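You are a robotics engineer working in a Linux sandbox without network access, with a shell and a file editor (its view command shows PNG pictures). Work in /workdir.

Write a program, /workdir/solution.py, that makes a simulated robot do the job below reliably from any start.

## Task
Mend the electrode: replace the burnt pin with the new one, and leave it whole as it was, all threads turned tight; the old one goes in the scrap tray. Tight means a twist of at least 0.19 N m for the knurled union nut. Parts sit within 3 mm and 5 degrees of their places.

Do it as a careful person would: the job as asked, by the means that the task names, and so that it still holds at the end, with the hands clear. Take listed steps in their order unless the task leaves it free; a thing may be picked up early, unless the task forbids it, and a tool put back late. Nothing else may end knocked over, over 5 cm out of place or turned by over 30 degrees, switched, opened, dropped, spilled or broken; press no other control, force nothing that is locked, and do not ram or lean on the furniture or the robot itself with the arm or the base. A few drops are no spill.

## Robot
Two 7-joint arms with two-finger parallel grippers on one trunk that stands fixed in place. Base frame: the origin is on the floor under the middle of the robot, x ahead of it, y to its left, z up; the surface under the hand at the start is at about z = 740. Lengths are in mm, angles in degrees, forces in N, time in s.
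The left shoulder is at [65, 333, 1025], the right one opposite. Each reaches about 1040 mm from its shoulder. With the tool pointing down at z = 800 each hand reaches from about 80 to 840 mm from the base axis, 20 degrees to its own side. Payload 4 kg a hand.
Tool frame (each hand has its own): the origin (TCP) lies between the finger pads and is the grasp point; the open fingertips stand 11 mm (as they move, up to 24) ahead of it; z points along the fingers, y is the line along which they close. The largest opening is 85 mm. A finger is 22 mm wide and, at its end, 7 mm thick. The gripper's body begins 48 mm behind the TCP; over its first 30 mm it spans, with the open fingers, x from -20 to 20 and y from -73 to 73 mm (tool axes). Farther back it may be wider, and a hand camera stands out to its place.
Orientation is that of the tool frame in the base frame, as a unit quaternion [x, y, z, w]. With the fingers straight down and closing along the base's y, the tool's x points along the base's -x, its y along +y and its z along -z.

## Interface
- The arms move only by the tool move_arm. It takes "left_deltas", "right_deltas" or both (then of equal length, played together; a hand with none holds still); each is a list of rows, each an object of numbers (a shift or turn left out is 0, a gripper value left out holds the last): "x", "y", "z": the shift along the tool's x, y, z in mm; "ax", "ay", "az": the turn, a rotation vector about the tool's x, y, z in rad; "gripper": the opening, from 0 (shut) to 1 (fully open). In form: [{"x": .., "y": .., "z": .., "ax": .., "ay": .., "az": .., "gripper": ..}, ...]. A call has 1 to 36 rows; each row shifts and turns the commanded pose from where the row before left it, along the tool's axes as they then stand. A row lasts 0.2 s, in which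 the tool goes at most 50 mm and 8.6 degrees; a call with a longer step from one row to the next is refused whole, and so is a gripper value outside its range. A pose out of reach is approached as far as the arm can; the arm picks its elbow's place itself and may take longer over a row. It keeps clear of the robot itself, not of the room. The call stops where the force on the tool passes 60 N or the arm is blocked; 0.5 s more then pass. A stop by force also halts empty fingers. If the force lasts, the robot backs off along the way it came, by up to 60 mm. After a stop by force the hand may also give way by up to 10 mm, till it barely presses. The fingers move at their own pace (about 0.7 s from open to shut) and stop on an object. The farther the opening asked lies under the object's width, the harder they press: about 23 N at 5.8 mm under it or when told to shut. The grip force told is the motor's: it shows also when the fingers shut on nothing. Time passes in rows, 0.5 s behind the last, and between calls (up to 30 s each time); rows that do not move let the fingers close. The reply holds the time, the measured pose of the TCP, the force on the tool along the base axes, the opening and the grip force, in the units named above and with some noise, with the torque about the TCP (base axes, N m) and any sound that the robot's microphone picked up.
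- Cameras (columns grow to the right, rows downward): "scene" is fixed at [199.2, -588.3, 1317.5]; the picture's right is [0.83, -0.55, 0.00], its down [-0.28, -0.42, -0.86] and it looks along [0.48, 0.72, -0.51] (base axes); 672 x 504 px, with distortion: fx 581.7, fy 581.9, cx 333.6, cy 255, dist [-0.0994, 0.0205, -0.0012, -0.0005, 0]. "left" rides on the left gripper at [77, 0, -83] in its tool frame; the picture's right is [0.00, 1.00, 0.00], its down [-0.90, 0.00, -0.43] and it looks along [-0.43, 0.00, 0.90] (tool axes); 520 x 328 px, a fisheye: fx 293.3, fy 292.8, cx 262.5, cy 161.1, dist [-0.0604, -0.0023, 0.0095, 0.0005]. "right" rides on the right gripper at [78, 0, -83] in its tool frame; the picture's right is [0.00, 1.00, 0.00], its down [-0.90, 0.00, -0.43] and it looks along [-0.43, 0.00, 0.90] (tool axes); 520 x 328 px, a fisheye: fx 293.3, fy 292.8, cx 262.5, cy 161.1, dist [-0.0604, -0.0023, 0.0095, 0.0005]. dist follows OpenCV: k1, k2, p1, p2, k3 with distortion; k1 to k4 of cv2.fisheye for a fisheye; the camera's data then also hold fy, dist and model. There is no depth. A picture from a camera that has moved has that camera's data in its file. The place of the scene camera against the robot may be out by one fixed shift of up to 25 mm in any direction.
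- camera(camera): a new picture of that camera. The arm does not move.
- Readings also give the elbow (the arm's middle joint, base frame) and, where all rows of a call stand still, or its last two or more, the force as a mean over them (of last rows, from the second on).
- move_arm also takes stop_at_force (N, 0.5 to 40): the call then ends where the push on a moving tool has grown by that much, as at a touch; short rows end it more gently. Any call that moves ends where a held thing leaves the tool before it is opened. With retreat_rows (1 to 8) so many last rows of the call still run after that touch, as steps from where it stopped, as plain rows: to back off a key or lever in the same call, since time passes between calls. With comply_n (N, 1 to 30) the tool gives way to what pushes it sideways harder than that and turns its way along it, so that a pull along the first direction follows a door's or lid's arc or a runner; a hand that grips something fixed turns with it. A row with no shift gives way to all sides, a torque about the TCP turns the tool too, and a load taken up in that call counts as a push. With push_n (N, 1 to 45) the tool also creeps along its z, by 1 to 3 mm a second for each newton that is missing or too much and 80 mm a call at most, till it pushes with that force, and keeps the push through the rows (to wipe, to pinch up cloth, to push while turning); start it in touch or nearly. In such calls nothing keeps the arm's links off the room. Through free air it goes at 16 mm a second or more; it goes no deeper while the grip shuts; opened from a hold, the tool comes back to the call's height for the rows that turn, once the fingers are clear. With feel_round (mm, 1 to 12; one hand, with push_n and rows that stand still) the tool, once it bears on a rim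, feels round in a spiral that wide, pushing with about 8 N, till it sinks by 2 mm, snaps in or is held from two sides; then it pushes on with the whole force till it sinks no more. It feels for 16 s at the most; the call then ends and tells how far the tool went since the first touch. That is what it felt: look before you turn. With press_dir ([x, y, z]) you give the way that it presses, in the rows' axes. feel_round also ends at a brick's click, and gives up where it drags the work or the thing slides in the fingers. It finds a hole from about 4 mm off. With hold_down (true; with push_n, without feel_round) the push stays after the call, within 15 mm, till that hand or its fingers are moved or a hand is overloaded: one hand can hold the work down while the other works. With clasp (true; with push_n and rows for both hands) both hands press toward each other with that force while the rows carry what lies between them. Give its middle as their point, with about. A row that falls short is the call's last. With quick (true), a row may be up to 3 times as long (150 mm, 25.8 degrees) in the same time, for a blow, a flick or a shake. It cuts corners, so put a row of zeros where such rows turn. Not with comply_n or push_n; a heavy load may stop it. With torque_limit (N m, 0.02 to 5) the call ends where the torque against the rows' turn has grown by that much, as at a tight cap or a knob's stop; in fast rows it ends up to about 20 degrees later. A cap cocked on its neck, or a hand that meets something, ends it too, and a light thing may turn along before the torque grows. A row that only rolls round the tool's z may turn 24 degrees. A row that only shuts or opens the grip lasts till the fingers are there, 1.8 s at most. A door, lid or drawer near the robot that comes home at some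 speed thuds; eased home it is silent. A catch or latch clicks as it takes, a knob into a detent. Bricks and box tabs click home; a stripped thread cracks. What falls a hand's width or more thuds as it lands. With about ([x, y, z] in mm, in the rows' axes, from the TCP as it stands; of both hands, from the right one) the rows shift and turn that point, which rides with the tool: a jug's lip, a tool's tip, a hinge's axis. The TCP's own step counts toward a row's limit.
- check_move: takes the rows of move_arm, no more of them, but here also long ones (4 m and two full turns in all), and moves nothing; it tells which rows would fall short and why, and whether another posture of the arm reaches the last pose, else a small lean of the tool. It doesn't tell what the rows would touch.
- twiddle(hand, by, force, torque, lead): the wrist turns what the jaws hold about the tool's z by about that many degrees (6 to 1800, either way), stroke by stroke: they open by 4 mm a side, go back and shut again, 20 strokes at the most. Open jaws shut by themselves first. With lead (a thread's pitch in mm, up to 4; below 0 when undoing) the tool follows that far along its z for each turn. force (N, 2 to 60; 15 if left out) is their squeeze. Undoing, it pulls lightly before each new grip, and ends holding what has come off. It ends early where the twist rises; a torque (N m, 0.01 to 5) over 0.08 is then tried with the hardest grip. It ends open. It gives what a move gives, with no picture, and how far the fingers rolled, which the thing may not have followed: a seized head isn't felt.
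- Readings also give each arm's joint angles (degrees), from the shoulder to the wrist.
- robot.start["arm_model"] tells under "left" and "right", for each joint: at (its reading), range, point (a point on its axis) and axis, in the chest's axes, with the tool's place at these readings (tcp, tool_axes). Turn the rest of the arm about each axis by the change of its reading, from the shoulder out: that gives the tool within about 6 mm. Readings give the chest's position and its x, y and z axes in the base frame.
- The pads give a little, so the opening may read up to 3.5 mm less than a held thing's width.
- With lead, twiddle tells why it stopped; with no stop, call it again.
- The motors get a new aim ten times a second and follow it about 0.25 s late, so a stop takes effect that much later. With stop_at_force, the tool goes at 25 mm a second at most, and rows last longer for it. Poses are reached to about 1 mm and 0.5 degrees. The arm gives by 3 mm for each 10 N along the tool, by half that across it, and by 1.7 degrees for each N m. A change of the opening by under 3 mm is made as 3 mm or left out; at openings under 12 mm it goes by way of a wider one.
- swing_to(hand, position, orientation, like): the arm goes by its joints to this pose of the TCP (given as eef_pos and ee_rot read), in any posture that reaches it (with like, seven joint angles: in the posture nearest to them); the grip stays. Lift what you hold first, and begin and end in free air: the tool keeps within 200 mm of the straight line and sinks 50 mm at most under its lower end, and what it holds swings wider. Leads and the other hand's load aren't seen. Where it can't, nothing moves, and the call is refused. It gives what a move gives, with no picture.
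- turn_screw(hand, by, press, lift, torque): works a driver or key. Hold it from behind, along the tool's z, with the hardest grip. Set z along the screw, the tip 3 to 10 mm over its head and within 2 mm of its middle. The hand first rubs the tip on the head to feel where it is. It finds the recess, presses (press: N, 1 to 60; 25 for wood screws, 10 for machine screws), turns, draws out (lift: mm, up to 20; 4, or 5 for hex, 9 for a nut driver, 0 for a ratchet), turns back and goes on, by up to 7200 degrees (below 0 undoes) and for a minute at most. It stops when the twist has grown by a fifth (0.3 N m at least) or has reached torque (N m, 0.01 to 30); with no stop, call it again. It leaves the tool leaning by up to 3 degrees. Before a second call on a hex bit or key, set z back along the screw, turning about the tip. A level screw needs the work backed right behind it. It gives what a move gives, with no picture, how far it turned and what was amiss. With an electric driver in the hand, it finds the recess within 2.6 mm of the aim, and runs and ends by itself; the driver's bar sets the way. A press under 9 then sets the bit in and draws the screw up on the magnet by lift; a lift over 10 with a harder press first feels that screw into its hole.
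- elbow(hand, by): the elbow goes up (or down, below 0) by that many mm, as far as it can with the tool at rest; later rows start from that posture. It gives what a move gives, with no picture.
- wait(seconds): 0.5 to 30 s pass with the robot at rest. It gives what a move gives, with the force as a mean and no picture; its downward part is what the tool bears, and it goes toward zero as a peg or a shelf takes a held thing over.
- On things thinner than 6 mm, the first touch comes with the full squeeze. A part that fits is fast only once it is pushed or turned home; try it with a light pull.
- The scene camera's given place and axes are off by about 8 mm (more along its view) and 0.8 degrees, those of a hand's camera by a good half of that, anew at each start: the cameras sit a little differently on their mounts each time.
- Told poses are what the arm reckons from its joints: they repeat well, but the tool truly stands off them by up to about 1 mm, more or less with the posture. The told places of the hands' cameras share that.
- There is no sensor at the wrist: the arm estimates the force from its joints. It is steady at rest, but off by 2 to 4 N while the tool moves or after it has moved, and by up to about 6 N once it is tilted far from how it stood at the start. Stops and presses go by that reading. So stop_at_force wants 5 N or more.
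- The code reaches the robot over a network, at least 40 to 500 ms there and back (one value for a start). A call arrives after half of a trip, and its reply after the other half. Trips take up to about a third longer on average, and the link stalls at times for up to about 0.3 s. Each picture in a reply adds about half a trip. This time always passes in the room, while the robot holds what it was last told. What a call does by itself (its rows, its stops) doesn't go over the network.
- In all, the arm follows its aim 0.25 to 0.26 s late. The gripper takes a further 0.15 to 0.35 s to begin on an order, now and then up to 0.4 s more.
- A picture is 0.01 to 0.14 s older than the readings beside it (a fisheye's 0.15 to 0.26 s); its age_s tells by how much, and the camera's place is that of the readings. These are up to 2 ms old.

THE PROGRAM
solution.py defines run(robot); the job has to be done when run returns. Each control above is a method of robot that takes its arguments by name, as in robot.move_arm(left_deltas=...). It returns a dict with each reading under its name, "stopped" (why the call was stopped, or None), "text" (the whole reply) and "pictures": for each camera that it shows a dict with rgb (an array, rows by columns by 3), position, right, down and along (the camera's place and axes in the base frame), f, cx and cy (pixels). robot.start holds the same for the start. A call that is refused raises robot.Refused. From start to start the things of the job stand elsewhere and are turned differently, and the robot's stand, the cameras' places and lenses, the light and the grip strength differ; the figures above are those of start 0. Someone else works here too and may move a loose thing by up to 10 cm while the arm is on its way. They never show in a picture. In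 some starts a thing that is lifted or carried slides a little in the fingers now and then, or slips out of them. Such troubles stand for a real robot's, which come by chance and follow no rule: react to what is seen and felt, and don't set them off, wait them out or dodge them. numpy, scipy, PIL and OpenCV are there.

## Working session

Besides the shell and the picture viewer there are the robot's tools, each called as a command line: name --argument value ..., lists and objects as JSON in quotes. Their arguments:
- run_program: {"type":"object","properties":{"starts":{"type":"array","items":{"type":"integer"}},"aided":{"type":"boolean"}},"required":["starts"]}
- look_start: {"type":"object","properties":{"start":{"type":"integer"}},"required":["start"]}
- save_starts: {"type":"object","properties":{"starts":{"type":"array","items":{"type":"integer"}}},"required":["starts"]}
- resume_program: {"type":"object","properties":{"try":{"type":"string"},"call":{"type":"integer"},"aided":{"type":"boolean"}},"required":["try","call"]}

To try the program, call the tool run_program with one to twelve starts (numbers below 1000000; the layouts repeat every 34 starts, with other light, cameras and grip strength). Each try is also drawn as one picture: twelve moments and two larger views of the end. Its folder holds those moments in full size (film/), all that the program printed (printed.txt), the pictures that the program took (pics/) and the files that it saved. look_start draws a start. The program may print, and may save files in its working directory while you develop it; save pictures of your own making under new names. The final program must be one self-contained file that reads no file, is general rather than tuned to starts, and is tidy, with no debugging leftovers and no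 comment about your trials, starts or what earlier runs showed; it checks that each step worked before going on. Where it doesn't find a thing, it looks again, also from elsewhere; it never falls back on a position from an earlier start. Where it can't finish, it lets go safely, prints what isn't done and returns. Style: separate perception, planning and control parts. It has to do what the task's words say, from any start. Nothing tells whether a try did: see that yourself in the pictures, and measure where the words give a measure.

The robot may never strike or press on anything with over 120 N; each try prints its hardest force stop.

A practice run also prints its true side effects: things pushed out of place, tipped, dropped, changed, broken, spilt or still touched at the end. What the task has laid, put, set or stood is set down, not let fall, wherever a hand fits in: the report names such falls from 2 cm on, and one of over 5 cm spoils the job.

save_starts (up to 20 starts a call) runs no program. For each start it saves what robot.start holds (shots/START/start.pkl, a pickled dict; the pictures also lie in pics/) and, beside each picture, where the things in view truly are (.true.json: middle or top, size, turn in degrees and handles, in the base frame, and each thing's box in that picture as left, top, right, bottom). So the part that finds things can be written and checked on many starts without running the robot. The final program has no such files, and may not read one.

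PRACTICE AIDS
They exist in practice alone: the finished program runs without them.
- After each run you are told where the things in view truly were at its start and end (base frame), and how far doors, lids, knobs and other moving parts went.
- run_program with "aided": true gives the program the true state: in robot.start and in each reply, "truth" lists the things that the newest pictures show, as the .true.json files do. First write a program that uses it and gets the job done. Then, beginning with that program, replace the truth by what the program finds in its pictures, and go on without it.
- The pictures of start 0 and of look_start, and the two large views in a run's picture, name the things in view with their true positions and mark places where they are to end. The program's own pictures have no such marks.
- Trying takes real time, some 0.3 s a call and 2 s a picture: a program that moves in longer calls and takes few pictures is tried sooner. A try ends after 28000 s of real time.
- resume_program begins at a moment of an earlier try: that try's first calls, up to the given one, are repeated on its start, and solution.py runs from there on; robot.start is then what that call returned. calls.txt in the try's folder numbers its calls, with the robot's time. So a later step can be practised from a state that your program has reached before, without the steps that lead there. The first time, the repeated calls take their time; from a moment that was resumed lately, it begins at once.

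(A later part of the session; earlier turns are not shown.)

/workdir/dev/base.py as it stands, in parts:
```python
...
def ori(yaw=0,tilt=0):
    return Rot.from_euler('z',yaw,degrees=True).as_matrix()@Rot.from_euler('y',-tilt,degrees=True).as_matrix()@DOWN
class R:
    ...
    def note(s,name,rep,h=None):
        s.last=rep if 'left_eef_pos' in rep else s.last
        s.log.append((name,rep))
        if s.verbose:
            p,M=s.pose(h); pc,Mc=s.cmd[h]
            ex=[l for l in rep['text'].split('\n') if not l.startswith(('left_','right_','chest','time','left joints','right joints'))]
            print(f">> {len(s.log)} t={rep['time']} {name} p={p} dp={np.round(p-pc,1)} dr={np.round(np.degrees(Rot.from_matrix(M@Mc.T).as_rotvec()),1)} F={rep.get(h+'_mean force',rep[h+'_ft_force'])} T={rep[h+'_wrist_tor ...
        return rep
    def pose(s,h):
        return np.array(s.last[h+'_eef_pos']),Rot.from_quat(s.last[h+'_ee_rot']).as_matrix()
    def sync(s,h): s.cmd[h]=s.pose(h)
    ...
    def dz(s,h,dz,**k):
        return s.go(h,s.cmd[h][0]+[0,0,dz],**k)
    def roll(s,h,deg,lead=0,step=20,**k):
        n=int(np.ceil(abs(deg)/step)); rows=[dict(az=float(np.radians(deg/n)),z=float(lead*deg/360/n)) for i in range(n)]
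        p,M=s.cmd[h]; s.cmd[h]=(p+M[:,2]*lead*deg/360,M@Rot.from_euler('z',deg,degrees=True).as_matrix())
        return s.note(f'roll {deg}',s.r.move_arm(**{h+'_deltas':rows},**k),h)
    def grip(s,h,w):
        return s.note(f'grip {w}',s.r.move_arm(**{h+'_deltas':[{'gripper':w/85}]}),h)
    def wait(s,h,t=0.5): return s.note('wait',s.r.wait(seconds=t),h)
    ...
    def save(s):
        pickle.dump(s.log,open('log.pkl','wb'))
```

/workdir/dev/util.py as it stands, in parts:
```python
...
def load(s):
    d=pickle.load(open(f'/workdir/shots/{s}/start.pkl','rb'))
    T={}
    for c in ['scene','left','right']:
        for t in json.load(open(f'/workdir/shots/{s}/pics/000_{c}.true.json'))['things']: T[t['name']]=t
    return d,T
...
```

View /workdir/pics/a.png

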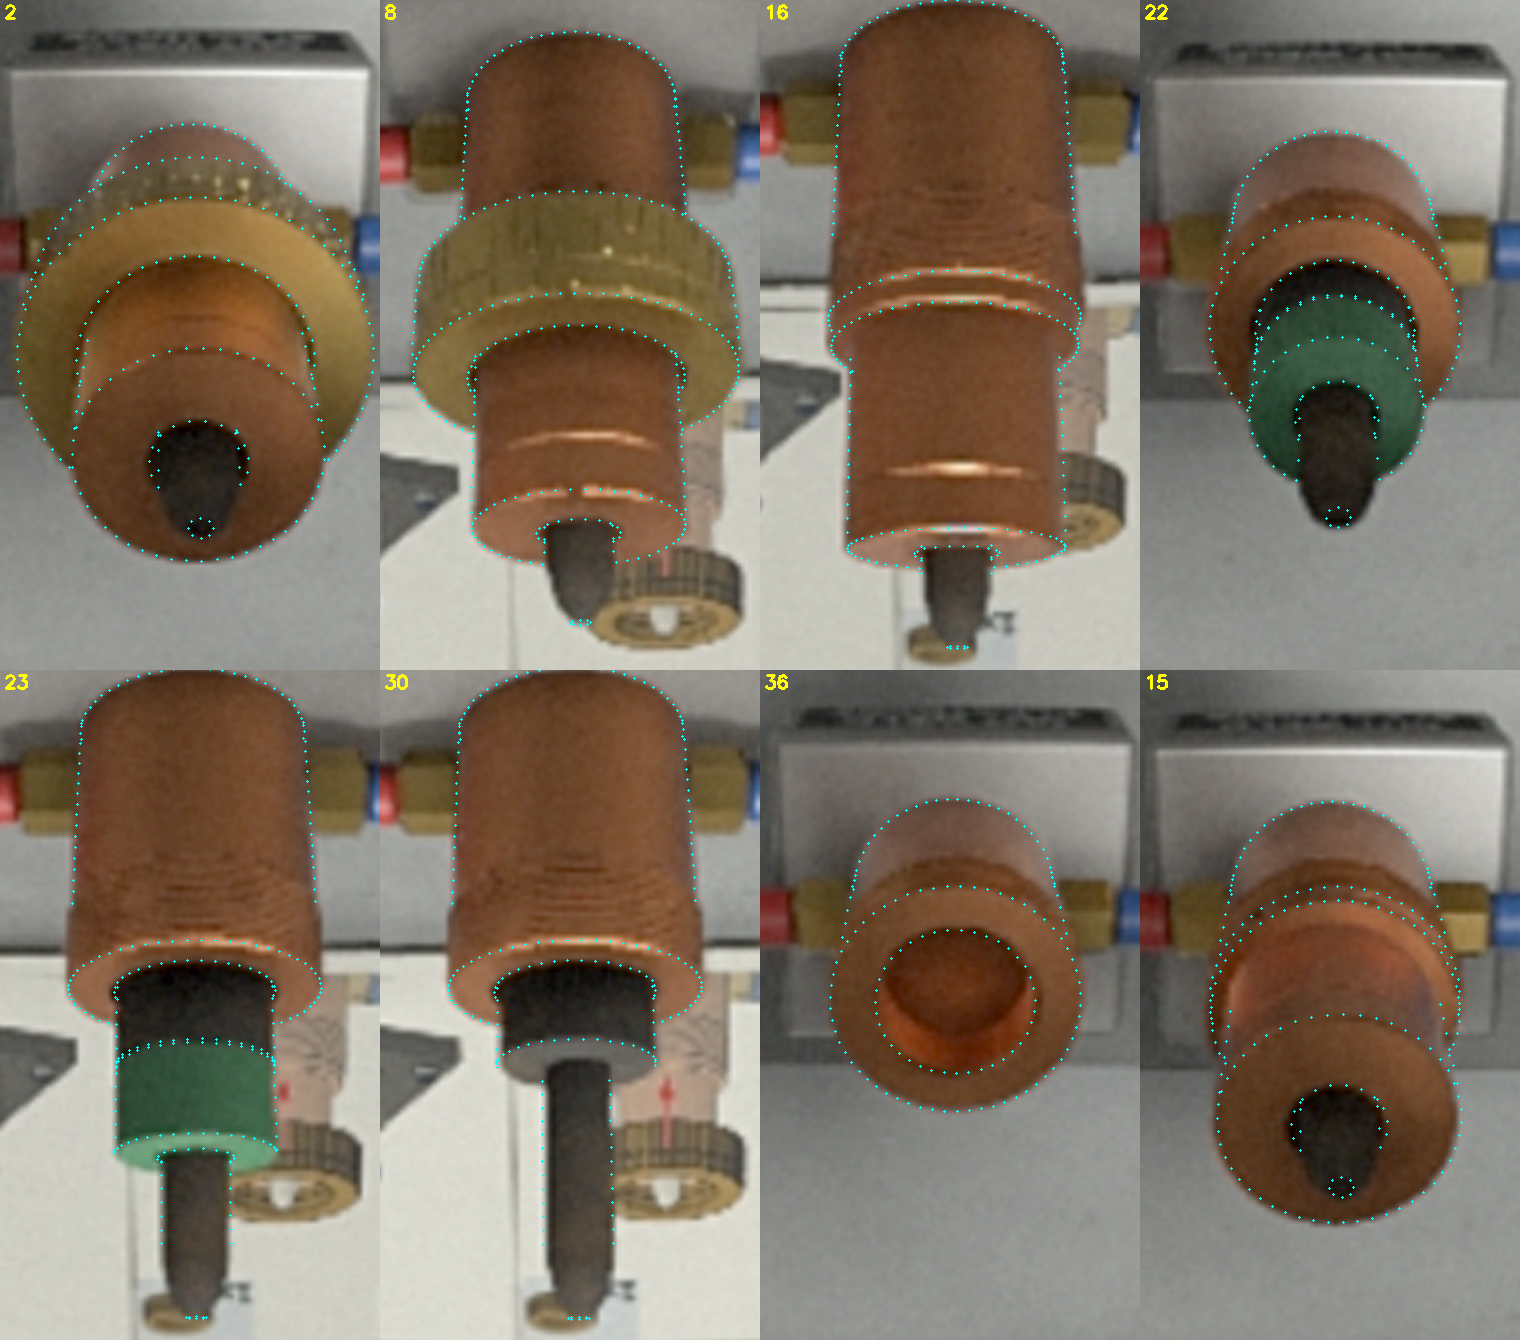

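```bash
cd /workdir; cat > dev/e5.py <<'E'
def run(robot):
    r=R(robot); h='left'; r.verbose=False
    E=np.array([640.2,100.4,0.])
    def T(*n):
        rep=robot.camera(camera=h); print('  T',[(t['name'][-6:],t['centre'],t['yaw'],t['tilt']) for t in rep['truth'] if any(k in t['name'] for k in n)])
    def go(p,M=None,**k):
        r.sync(h); r.go(h,p,M,**k)
    def fine(p):
        errs=[]
        for k in range(4):
            go(p,ori(0),still=1); e=r.pose(h)[0]-p; errs.append(np.round(e,1).tolist())
            if np.abs(e).max()<0.25: break
        print('  fine',errs)
    def say(t):
        ex=[l for l in r.last['text'].split('\n') if not l.startswith(('left_','right_','chest','time','left joints','right joints'))]
        print(t,np.round(r.pose(h)[0]-E,1),r.last.get('left_mean force',r.last['left_ft_force']),r.last['left_wrist_torque'][2],r.last['left_grip_width'],[e[:230] for e in ex])
    def pick(xy,z,w):
        go([xy[0],xy[1],935],ori(0),grip=w); go([xy[0],xy[1],z+20]); fine(np.array([xy[0],xy[1],z])); r.grip(h,0); say('picked')
        go([xy[0],xy[1],945])
    def feel(z):
        r.note('feel',robot.move_arm(left_deltas=[{'x':0.}]*3,push_n=8,feel_round=4),h); say('feel')
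    c=robot.check_move(left_deltas=[{'x':-400.,'y':0,'z':0}]); print({k:v for k,v in c.items() if k!='truth'})
    c=robot.check_move(left_deltas=[{'az':-1.5},{'z':50.}]); print({k:v for k,v in c.items() if k!='truth'})
    c=robot.check_move(left_deltas=[{'az':1.5},{'z':50.}]); print({k:v for k,v in c.items() if k!='truth'})
    pick([616.2,214.4],794,40); T('new')
    go(E+[0,0,900])
    for off in ([0,0],[0.8,0],[0,1.2],[-2,1.5]):
        fine(E+[off[0],off[1],887]); go(E+[off[0],off[1],867],step=2,stop_at_force=5); say(f'pin {off}')
        if r.pose(h)[0][2]>878: feel(0)
        T('new')
        if off[0]!=-2: r.sync(h); r.dz(h,22,step=5)
    r.grip(h,40); r.sync(h); r.dz(h,50); T('new')
    pick([500.2,0.4],767,45); go(E+[0,0,925]); fine(E+[2,0,910]); go(E+[2,0,866],step=3,stop_at_force=5); say('sleeve'); T('sleeve','new')
    r.grip(h,45); r.sync(h); r.dz(h,50); T('sleeve','new')
    pick([501,99.4],776,55); go(E+[0,0,925])
    for off in ([0,0],[1.2,0],[-2,-1.5]):
        fine(E+[off[0],off[1],895]); go(E+[off[0],off[1],863],step=2,stop_at_force=5); say(f'head {off}')
        if r.pose(h)[0][2]>870: feel(0)
        T('head','sleeve')
        if off[0]!=-2: r.sync(h); r.dz(h,30,step=5)
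    r.grip(h,55); r.sync(h); r.dz(h,50); T('head')
    pick([501,200.4],763,70); go(E+[0,0,925]); fine(E+[0,0,892]); go(E+[0,0,845],step=2,stop_at_force=5); say('nut'); T('nut','head')
    if r.pose(h)[0][2]>860: feel(0)
    r.save()
E
cat dev/base.py dev/e5.py > solution.py
```

```text
(no output)
```

resume_program --try "006_start0" --call 176 --aided true

```text
start 0: the program ran to its end; ended at 438 s after 108 calls; force stops 0; side effects: ne nut is still touched; picture: runs/007_start0/film.png
truly, at the start (base frame, mm): new pin middle [616.0, 214.0, 772.0], turned -110.0 degrees; copper head middle [640.0, 100.0, 848.0], turned -90.0 degrees; knurled union nut middle [640.0, 100.0, 831.0], turned -90.0 degrees; burnt pin middle [640.0, 100.0, 848.0], turned -90.0 degrees; tray top [651.0, -235.0, 744.0], turned -89.0 degrees; blue pad middle [620.0, 400.0, 744.0], turned -86.0 degrees
truly, at the end (base frame, mm): new pin middle [640.0, 100.0, 848.0], turned -98.0 degrees; copper head middle [639.0, 100.0, 848.0], turned -89.0 degrees; knurled union nut middle [640.0, 100.0, 837.0], turned 89.0 degrees; burnt pin middle [420.0, 99.0, 772.0], turned -89.0 degrees; tray top [651.0, -235.0, 744.0], turned -89.0 degrees; leaflet middle [914.0, -17.0, 873.0], turned -89.0 degrees; blue pad middle [620.0, 400.0, 744.0], turned -86.0 degrees; scrap tray middle [651.0, -235.0, 755.0], turned -89.0 degrees
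 [0.3, -0.1, -0.1], [-0.8, 0.5, 0.0]]
picked [-140.9  -99.5  766.8] [0.86, -0.14, 0.47] 0.08 24.0 []
  fine [[-0.1, -0.5, 0.7], [-0.1, -0.7, -0.5], [0.9, 0.3, -0.2], [-1.1, -0.1, 0.3]]
sleeve [ 2.100e+00 -1.000e-01  8.782e+02] [-0.7, -0.9, 1.7] 0.14 24.0 ["stopped in row 13 (left hand): the force on the tool changed by as much as was asked; the commanded pose now lies on the row's line, as far along as the tool got"]
  T [('ew pin', [642.0, 101.0, 854.0], -101.0, 4), ('sleeve', [642.0, 101.0, 858.0], -88.0, 1)]
  T [('ew pin', [640.0, 100.0, 848.0], -103.0, 0), ('sleeve', [640.0, 100.0, 849.0], -87.0, 0)]
  fine [[0.0, 0.1, 0.9], [0.3, 0.0, 0.0], [0.5, 0.0, 0.2], [0.0, -0.8, -0.1]]
picked [-140.1   -0.8  775.7] [1.3, -1.99, 1.63] 0.16 31.9 []
  fine [[0.1, 1.1, 0.5], [0.4, -0.6, -0.2], [0.2, -0.8, 0.3], [0.1, 0.6, -0.6]]
head [0, 0] [-3.000e-01  0.000e+00  8.655e+02] [1.6, -2.4, 3.7] 0.18 31.9 []
  T [('r head', [641.0, 101.0, 848.0], -90.0, 0)]
  fine [[0.4, -0.4, 0.1], [-0.6, 0.2, -0.1], [0.4, -0.3, 0.1], [-0.1, 0.7, 0.6]]
head [1.2, 0] [0.000e+00 3.000e-01 8.769e+02] [-1.0, -1.4, 1.2] 0.14 31.9 ["stopped in row 13 (left hand): the force on the tool changed by as much as was asked; the commanded pose now lies on the row's line, as far along as the tool got"]
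feel [-3.000e-01 -4.000e-01  8.656e+02] [-1.94, -1.09, 3.93] 0.07 31.9 ['the left tool went since the first touch: [-0.7, -0.1, -11.0]', 'stopped in row 3 (left hand): it sank and bears again, or is held from two sides; the commanded pose is now the measured one']
  T [('r head', [641.0, 100.0, 848.0], -90.0, 0)]
  fine [[0.1, -0.2, -1.0], [-0.3, 0.8, 0.7], [0.0, -0.7, 0.2], [0.0, 0.2, -0.3]]
head [-2, -1.5] [ -1.3  -1.1 865.7] [1.0, -0.9, 2.6] 0.21 31.9 ["stopped in row 16 (left hand): the force on the tool changed by as much as was asked; the commanded pose now lies on the row's line, as far along as the tool got"]
  T [('r head', [639.0, 100.0, 848.0], -89.0, 0)]
  T [('r head', [639.0, 100.0, 848.0], -89.0, 0)]
  fine [[0.2, -0.5, 0.1], [-0.8, -0.1, 0.3], [0.9, 0.2, 0.1], [0.2, 0.2, -0.1]]
picked [-138.9  100.   763. ] [0.88, -1.04, 1.31] 0.08 52.0 []
  fine [[0.1, -0.2, 0.2]]
nut [ 3.000e-01 -7.000e-01  8.514e+02] [0.6, 0.4, 1.6] 0.15 52.0 ["stopped in row 23 (left hand): the force on the tool changed by as much as was asked; the commanded pose now lies on the row's line, as far along as the tool got"]
  T [('r head', [639.0, 100.0, 848.0], -89.0, 0), ('on nut', [640.0, 100.0, 837.0], 89.0, 0)]
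```

```bash
cd /workdir; d=$(ls -d runs/* | tail -1); echo $d; head -n 24 $d/printed.txt | cut -c1-900; tail -1 $d/calls.txt
```

```text
runs/007_start0
{'stopped': None, 'text': 'left hand would fall short: row 1 (row 1: joint 4 at its end (1 is at the shoulder); short by 261.0 mm and 0.0 degrees; no clear posture reaches the last pose from here)', 'left hand would fall short': 'row 1 (row 1: joint 4 at its end (1 is at the shoulder); short by 261.0 mm and 0.0 degrees; no clear posture reaches the last pose from here)', 'pictures': {}}
{'stopped': None, 'text': 'every row is in reach', 'every row is in reach': '', 'pictures': {}}
{'stopped': None, 'text': 'every row is in reach', 'every row is in reach': '', 'pictures': {}}
  fine [[-0.5, 0.6, 0.6], [0.4, 0.0, -0.6], [0.4, 0.0, -0.5], [-0.5, 0.7, 0.5]]
picked [-24.5 114.6 794.5] [0.55, -0.67, 1.45] 0.0 10.0 []
  T [('ew pin', [616.0, 214.0, 923.0], -110.0, 0)]
  fine [[-0.2, -0.1, 0.8], [-0.9, -0.2, -0.9], [0.6, 0.0, 0.3], [-0.3, 0.1, -0.1]]
pin [0, 0] [ 0.000e+00 -2.000e-01  8.706e+02] [-0.4, 0.1, 1.6] 0.18 10.0 ["stopped in row 10 (left hand): the force on the tool changed by as much as was asked; the commanded pose now lies on the row's line, as far along as the tool got"]
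  T [('ew pin', [640.0, 100.0, 848.0], -110.0, 0)]
  fine [[-0.1, 0.8, -0.4], [0.0, -0.9, -0.1], [-0.3, 0.3, 0.0], [0.7, -0.3, -0.2]]
pin [0.8, 0] [ 0.000e+00 -4.000e-01  8.821e+02] [-0.6, -0.6, -0.1] 0.16 10.0 ["stopped in row 6 (left hand): the force on the tool changed by as much as was asked; the commanded pose now lies on the row's line, as far along as the tool got"]
feel [-1.000e-01 -3.000e-01  8.697e+02] [-0.58, -1.65, 8.45] 0.1 10.0 ['the left tool went since the first touch: [-0.3, 0.1, -0.9]']
  T [('ew pin', [640.0, 100.0, 848.0], -105.0, 0)]
  fine [[0.1, -0.3, -0.3], [0.1, -0.3, -0.1], [0.2, 0.6, 0.7], [-0.7, -0.4, -0.9]]
pin [0, 1.2] [5.000e-01 0.000e+00 8.697e+02] [-2.0, -2.5, 4.0] 0.15 10.0 []
  T [('ew pin', [641.0, 101.0, 848.0], -104.0, 1)]
  fine [[0.3, -0.1, 0.7], [0.5, 0.2, -0.8], [-0.1, -0.6, -0.1], [0.1, -0.3, 0.4]]
pin [-2, 1.5] [ -2.2   1.  883.5] [1.1, 0.9, 0.9] 0.14 10.0 ["stopped in row 5 (left hand): the force on the tool changed by as much as was asked; the commanded pose now lies on the row's line, as far along as the tool got"]
feel [-1.000e-01 -1.000e-01  8.696e+02] [0.26, 0.58, 5.55] 0.19 10.0 ['the left tool went since the first touch: [2.1, -1.1, -13.8]', 'stopped in row 3 (left hand): it sank and bears again, or is held from two sides; the commanded pose is now the measured one']
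  T [('ew pin', [640.0, 101.0, 848.0], -103.0, 1)]
  T [('ew pin', [640.0, 100.0, 848.0], -103.0, 0)]
  fine [[-0.7, 0.3, -0.2], [0.4, -0.2, -0.1], [0.3, -0.1, -0.1], [-0.8, 0.5, 0.0]]
picked [-140.9  -99.5  766.8] [0.86, -0.14, 0.47] 0.08 24.0 []
  fine [[-0.1, -0.5, 0.7], [-0.1, -0.7, -0.5], [0.9, 0.3, -0.2], [-1.1, -0.1, 0.3]]
284 437.5 s camera
```

```bash
cd /workdir; cat > dev/e6.py <<'E'
def run(robot):
    r=R(robot); h='left'; r.verbose=False
    E=np.array([640.2,100.4,0.])
    def T(*n):
        rep=robot.camera(camera=h); return [(t['centre'],t['yaw'],t['tilt']) for t in rep['truth'] if any(k in t['name'] for k in n)]
    def say(t,pic=False):
        ex=[l for l in r.last['text'].split('\n') if not l.startswith(('left_','right_','chest','time','left joints','right joints'))]
        M=r.pose(h)[1]
        print(t,np.round(r.pose(h)[0]-E,1).tolist(),'yaw',round(np.degrees(np.arctan2(-M[1,0],-M[0,0])),1),r.last.get('left_mean force',r.last['left_ft_force']),r.last['left_wrist_torque'][2],r.last['left_grip_width'],[e[:130] for e in ex],T('nut') if pic else '')
    def tz(n=6):
        v=[r.wait(h)['left_wrist_torque'][2] for i in range(n)]; print('  tz',np.round(np.mean(v),3),np.round(np.std(v),3))
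    tz(12)
    r.dz(h,-1)
    for k in range(8):
        r.roll(h,270,lead=1.5,step=10,torque_limit=0.25); say(f'stroke {k}',True)
        if r.last['stopped']: break
        r.grip(h,66); r.roll(h,-270,step=24); r.grip(h,0)
    tz()
    for k in range(10):
        r.roll(h,3,step=1); say('more',k%2); tz(4)
    r.grip(h,66); tz(); say('open',True)
    r.save()
E
cat dev/base.py dev/e6.py > solution.py
```

```text
(no output)
```

resume_program --try "007_start0" --call 284 --aided true

```text
start 0: the program ran to its end; ended at 610 s after 109 calls; force stops 0; side effects: none; picture: runs/008_start0/film.png
truly, at the start (base frame, mm): new pin middle [616.0, 214.0, 772.0], turned -110.0 degrees; copper head middle [640.0, 100.0, 848.0], turned -90.0 degrees; knurled union nut middle [640.0, 100.0, 831.0], turned -90.0 degrees; burnt pin middle [640.0, 100.0, 848.0], turned -90.0 degrees; tray top [651.0, -235.0, 744.0], turned -89.0 degrees; blue pad middle [620.0, 400.0, 744.0], turned -86.0 degrees
truly, at the end (base frame, mm): new pin middle [640.0, 100.0, 848.0], turned -98.0 degrees; copper head middle [639.0, 100.0, 848.0], turned -90.0 degrees; knurled union nut middle [640.0, 100.0, 831.0], turned 88.0 degrees; burnt pin middle [420.0, 99.0, 772.0], turned -89.0 degrees; leaflet middle [914.0, -17.0, 873.0], turned -89.0 degrees; blue pad middle [620.0, 400.0, 744.0], turned -86.0 degrees; scrap tray middle [651.0, -235.0, 755.0], turned -89.0 degrees
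  tz 0.121 0.02
stroke 0 [-1.0, 0.1, 850.5] yaw 127.2 [-3.8, -0.7, 2.0] 0.1 52.0 ['left hand out of reach, approached as far as the arm can: row 24 (row 24: joint 7 at its end (1 is at the shoulder); short by 0.0 '] [([640.0, 100.0, 836.0], -144.0, 0)]
stroke 1 [-0.7, -0.2, 849.5] yaw 127.5 [-4.6, -1.2, 1.2] 0.1 52.0 [] [([640.0, 100.0, 835.0], -54.0, 0)]
stroke 2 [-1.2, 0.3, 849.5] yaw 127.5 [-1.9, -1.5, 1.6] 0.09 52.0 [] [([640.0, 100.0, 834.0], 36.0, 0)]
stroke 3 [-1.0, 0.1, 849.3] yaw 127.4 [-2.4, -1.0, 1.8] 0.19 52.0 [] [([640.0, 100.0, 833.0], 126.0, 0)]
stroke 4 [-1.1, 0.0, 849.1] yaw 127.3 [-3.0, 0.5, 1.9] 0.24 52.0 [] [([640.0, 100.0, 832.0], -145.0, 0)]
stroke 5 [-0.7, -0.6, 850.1] yaw -82.1 [0.5, -0.1, 1.1] -0.08 51.6 ['stopped in row 14 (left hand): the torque grew by the amount asked; the commanded pose is now the measured one'] [([640.0, 100.0, 831.0], 91.0, 0)]
  tz -0.017 0.005
more [-0.7, -0.7, 850.1] yaw -84.2 [2.0, 1.2, 0.7] 0.47 51.6 [] 
  tz 0.442 0.024
more [-0.5, -1.8, 850.2] yaw -87.2 [1.6, -0.2, 0.6] 0.49 51.6 [] [([640.0, 100.0, 831.0], 88.0, 0)]
  tz 0.44 0.021
more [-0.5, -1.1, 850.3] yaw -90.0 [0.2, -0.1, 0.9] 0.51 52.0 [] 
  tz 0.488 0.004
more [-0.7, -1.7, 850.2] yaw -93.1 [0.3, -0.3, 0.8] 0.52 52.0 [] [([640.0, 100.0, 831.0], 88.0, 0)]
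  tz 0.475 0.017
more [-0.8, -1.3, 850.3] yaw -96.5 [0.6, -0.3, 1.9] 0.36 51.6 [] 
  tz 0.36 0.016
more [-0.9, -1.6, 850.3] yaw -99.5 [0.3, -0.5, 1.0] 0.18 51.6 [] [([640.0, 100.0, 831.0], 88.0, 0)]
  tz 0.16 0.019
more [-0.9, -1.6, 850.4] yaw -102.8 [0.2, -0.8, 1.1] 0.19 51.1 [] 
  tz 0.178 0.004
more [-1.0, -1.5, 850.5] yaw -105.7 [0.1, -0.7, 1.3] 0.1 50.4 [] [([640.0, 100.0, 831.0], 88.0, 0)]
  tz 0.078 0.011
more [-0.9, -1.2, 850.6] yaw -107.8 [0.0, -1.3, 0.8] 0.69 50.4 [] 
  tz 0.602 0.047
more [-1.0, -1.4, 850.5] yaw -110.9 [-0.2, -1.0, 1.3] 0.71 50.9 [] [([640.0, 100.0, 831.0], 88.0, 0)]
  tz 0.588 0.013
  tz 0.153 0.005
open [-1.0, -1.4, 850.5] yaw -112.0 [0.42, -0.75, 0.78] 0.15 65.5 [] [([640.0, 100.0, 831.0], 88.0, 0)]
```

```bash
cd /workdir; d=$(ls -d runs/* | tail -1); echo $d; head -n 12 $d/printed.txt | cut -c1-400; tail -1 $d/calls.txt
```

```text
runs/008_start0
  tz 0.121 0.02
stroke 0 [-1.0, 0.1, 850.5] yaw 127.2 [-3.8, -0.7, 2.0] 0.1 52.0 ['left hand out of reach, approached as far as the arm can: row 24 (row 24: joint 7 at its end (1 is at the shoulder); short by 0.0 '] [([640.0, 100.0, 836.0], -144.0, 0)]
stroke 1 [-0.7, -0.2, 849.5] yaw 127.5 [-4.6, -1.2, 1.2] 0.1 52.0 [] [([640.0, 100.0, 835.0], -54.0, 0)]
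stroke 2 [-1.2, 0.3, 849.5] yaw 127.5 [-1.9, -1.5, 1.6] 0.09 52.0 [] [([640.0, 100.0, 834.0], 36.0, 0)]
stroke 3 [-1.0, 0.1, 849.3] yaw 127.4 [-2.4, -1.0, 1.8] 0.19 52.0 [] [([640.0, 100.0, 833.0], 126.0, 0)]
stroke 4 [-1.1, 0.0, 849.1] yaw 127.3 [-3.0, 0.5, 1.9] 0.24 52.0 [] [([640.0, 100.0, 832.0], -145.0, 0)]
stroke 5 [-0.7, -0.6, 850.1] yaw -82.1 [0.5, -0.1, 1.1] -0.08 51.6 ['stopped in row 14 (left hand): the torque grew by the amount asked; the commanded pose is now the measured one'] [([640.0, 100.0, 831.0], 91.0, 0)]
  tz -0.017 0.005
more [-0.7, -0.7, 850.1] yaw -84.2 [2.0, 1.2, 0.7] 0.47 51.6 [] 
  tz 0.442 0.024
more [-0.5, -1.8, 850.2] yaw -87.2 [1.6, -0.2, 0.6] 0.49 51.6 [] [([640.0, 100.0, 831.0], 88.0, 0)]
  tz 0.44 0.021
393 610.3 s camera
```

```bash
cd /workdir/dev; python3 -c "
import pickle,numpy as np
from scipy.spatial.transform import Rotation as R
for run,idx in (('006',range(0,176,9)),('007',range(0,90,15)),('008',range(11,24))):
    L=[l for l in pickle.load(open(f'../runs/{run}_start0/log.pkl','rb')) if 'left_eef_pos' in l[1]]
    for i in idx:
        if i>=len(L): break
        r=L[i][1]; M=R.from_quat(r['left_ee_rot']).as_matrix()
        print(run,i,np.round(r['left_eef_pos']),round(np.degrees(np.arctan2(-M[1,0],-M[0,0]))),r['left_joint angles'],r['left_elbow'],r.get(\"left joints allow a turn about the tool's z of\"))
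print(L[12][1]['text'])
"
```

```text
006 0 [ 462.  285. 1065.] 0 [57.4, 24.8, 76.7, 89.3, -24.1, 85.2, -159.7] [166.9, 182.1, 1404.0] None
006 9 [590. 100. 891.] 0 [74.1, 51.4, 73.7, 105.3, -68.0, 40.1, -153.3] [160.0, 13.0, 1282.0] [360.0, -20.0]
006 18 [640. 100. 845.] 90 [2.2, 61.9, -50.8, 59.8, 45.0, 75.5, 44.2] [429.0, 324.1, 1227.0] [140.0, -260.0]
006 27 [640. 100. 847.] 90 [3.2, 60.9, -47.8, 59.4, 42.2, 75.0, 45.5] [425.0, 317.0, 1234.0] [140.0, -260.0]
006 36 [640. 100. 850.] 0 [48.7, 71.2, 81.8, 61.8, -69.7, 92.0, -167.7] [332.0, 36.9, 1154.7] [360.0, -10.0]
006 45 [641. 101. 857.] 0 [48.4, 70.4, 81.5, 61.3, -68.8, 92.2, -168.1] [333.1, 39.1, 1160.0] [360.0, 0.0]
006 54 [436. 201. 810.] 0 [82.4, 70.9, 91.8, 145.2, -109.2, 62.6, -106.9] [125.0, -65.0, 1156.1] [300.0, -130.0]
006 63 [640. 100. 870.] 0 [48.1, 68.4, 79.6, 60.5, -66.2, 92.1, -169.2] [330.8, 43.9, 1174.0] [360.0, 0.0]
006 72 [640. 100. 929.] 0 [46.4, 64.2, 80.7, 54.6, -63.7, 97.8, -172.1] [331.1, 61.2, 1202.0] [360.0, 0.0]
006 81 [640. 100. 905.] 0 [46.5, 63.8, 75.4, 57.4, -60.7, 92.8, -171.9] [329.0, 60.9, 1204.9] [360.0, 0.0]
006 90 [638. 100. 873.] 0 [47.5, 64.8, 72.8, 61.5, -60.4, 88.0, -170.3] [325.9, 53.9, 1198.0] [360.0, 0.0]
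006 99 [499.   0. 767.] 0 [72.3, 75.0, 80.3, 85.4, -74.1, 81.8, -169.3] [193.9, -56.2, 1127.2] [360.0, 0.0]
006 108 [640. 100. 915.] 0 [47.3, 69.7, 91.0, 55.8, -73.4, 102.3, -169.4] [337.9, 46.0, 1164.9] None
006 117 [640. 100. 859.] 0 [48.9, 74.4, 90.3, 61.0, -76.3, 98.0, -166.8] [336.1, 31.0, 1132.1] [360.0, 0.0]
006 126 [350. 100. 831.] 0 [83.4, 30.1, 26.1, 142.1, -69.8, -19.1, -170.7] [90.0, 119.0, 1387.0] [170.0, -10.0]
006 135 [616. 214. 930.] 0 [-10.9, 49.3, -49.9, 68.2, -143.7, -77.9, -35.6] [368.9, 397.0, 1303.1] [230.0, -160.0]
007 0 [617. 215. 934.] 0 [-11.0, 49.1, -49.9, 67.7, -143.8, -78.4, -35.3] [368.0, 397.1, 1304.1] [230.0, -160.0]
007 15 [641. 101. 887.] 0 [4.4, 58.1, -46.1, 55.5, -141.6, -79.5, -41.6] [413.8, 309.9, 1251.0] [230.0, -150.0]
007 30 [638. 101. 887.] 0 [4.5, 57.8, -46.2, 56.3, -141.2, -79.5, -42.2] [412.8, 309.1, 1253.0] [230.0, -150.0]
007 45 [642. 100. 911.] 0 [4.7, 56.5, -46.3, 54.0, -142.4, -81.5, -41.0] [408.0, 309.0, 1261.1] [230.0, -150.0]
007 60 [640. 100. 925.] 0 [5.2, 55.6, -45.8, 52.6, -143.5, -83.2, -40.1] [404.1, 306.0, 1266.2] [220.0, -150.0]
007 75 [638. 100. 896.] 0 [4.8, 56.9, -45.4, 56.0, -142.3, -79.6, -41.8] [408.9, 307.9, 1258.9] [230.0, -150.0]
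008 11 [641. 100. 852.] 0 [4.3, 59.6, -43.9, 58.7, -142.0, -74.4, -42.2] [419.9, 310.0, 1242.0] None
008 12 [641. 100. 852.] 0 [4.3, 59.6, -43.9, 58.8, -142.0, -74.3, -42.3] [419.9, 310.0, 1242.0] [230.0, -150.0]
008 13 [639. 100. 850.] 127 [-2.2, 80.7, -96.1, 58.6, -94.8, -100.3, 175.5] [473.0, 358.9, 1099.0] [0.0, -360.0]
008 14 [639. 101. 851.] 127 [-2.2, 80.6, -96.0, 58.6, -94.9, -100.3, 175.6] [473.0, 358.9, 1099.0] [0.0, -360.0]
008 15 [640. 101. 850.] 38 [5.0, 59.3, -42.5, 58.6, -142.7, -74.3, -79.6] [419.0, 305.0, 1242.9] [270.0, -110.0]
008 16 [640. 100. 851.] 38 [4.9, 59.4, -42.7, 58.5, -142.9, -74.4, -79.4] [419.3, 306.0, 1242.8] [270.0, -110.0]
008 17 [640. 100. 850.] 128 [-2.2, 80.3, -95.1, 58.5, -95.6, -99.7, 175.4] [473.1, 357.9, 1101.9] [0.0, -360.0]
008 18 [640. 100. 850.] 127 [-2.2, 80.5, -95.5, 58.5, -95.2, -100.0, 175.4] [472.9, 358.0, 1100.8] [0.0, -360.0]
008 19 [640. 101. 851.] 37 [5.6, 58.6, -40.3, 58.9, -144.9, -73.4, -78.3] [416.1, 302.1, 1247.0] [270.0, -110.0]
008 20 [640. 101. 851.] 37 [5.5, 58.6, -40.3, 59.1, -144.9, -73.1, -78.5] [416.0, 301.9, 1248.0] [270.0, -110.0]
008 21 [639. 101. 850.] 128 [-2.2, 80.7, -95.8, 58.6, -95.0, -100.2, 175.3] [472.9, 358.0, 1099.1] [0.0, -360.0]
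008 22 [640. 100. 850.] 128 [-2.2, 80.6, -95.8, 58.2, -95.1, -100.1, 175.7] [473.2, 359.1, 1100.1] [0.0, -360.0]
008 23 [641. 100. 851.] 38 [5.0, 59.3, -42.6, 58.6, -142.8, -74.2, -79.6] [419.0, 305.9, 1243.1] [270.0, -110.0]
time: 451.8
left_eef_pos: [640.6, 99.7, 851.6]
left_ee_rot: [0.0, 1.0, -0.003, -0.001]
left_ft_force: [2.8, -0.6, 2.7]
left_wrist_torque: [-0.26, 0.22, 0.12]
left_grip_width: 52.0
left_grip_force: 22.7
left_joint angles: [4.3, 59.6, -43.9, 58.8, -142.0, -74.3, -42.3]
left_elbow: [419.9, 310.0, 1242.0]
right_eef_pos: [350.0, -449.7, 1050.3]
right_ee_rot: [-0.001, 1.0, 0.0, 0.001]
right_ft_force: [-1.1, 0.8, 0.5]
right_wrist_torque: [0.06, -0.41, 0.06]
right_grip_width: 85.2
right_grip_force: 0.0
right_joint angles: [-92.3, 22.2, -92.5, 102.8, 22.7, 79.0, 175.1]
right_elbow: [42.2, -483.2, 1417.0]
left joints allow a turn about the tool's z of: [230.0, -150.0]
chest position: [-0.0, 0.1, 1024.9]
chest axes: [[1.0, 0.0, 0.0], [0.0, 1.0, 0.0], [0.0, 0.0, 1.0]]
```

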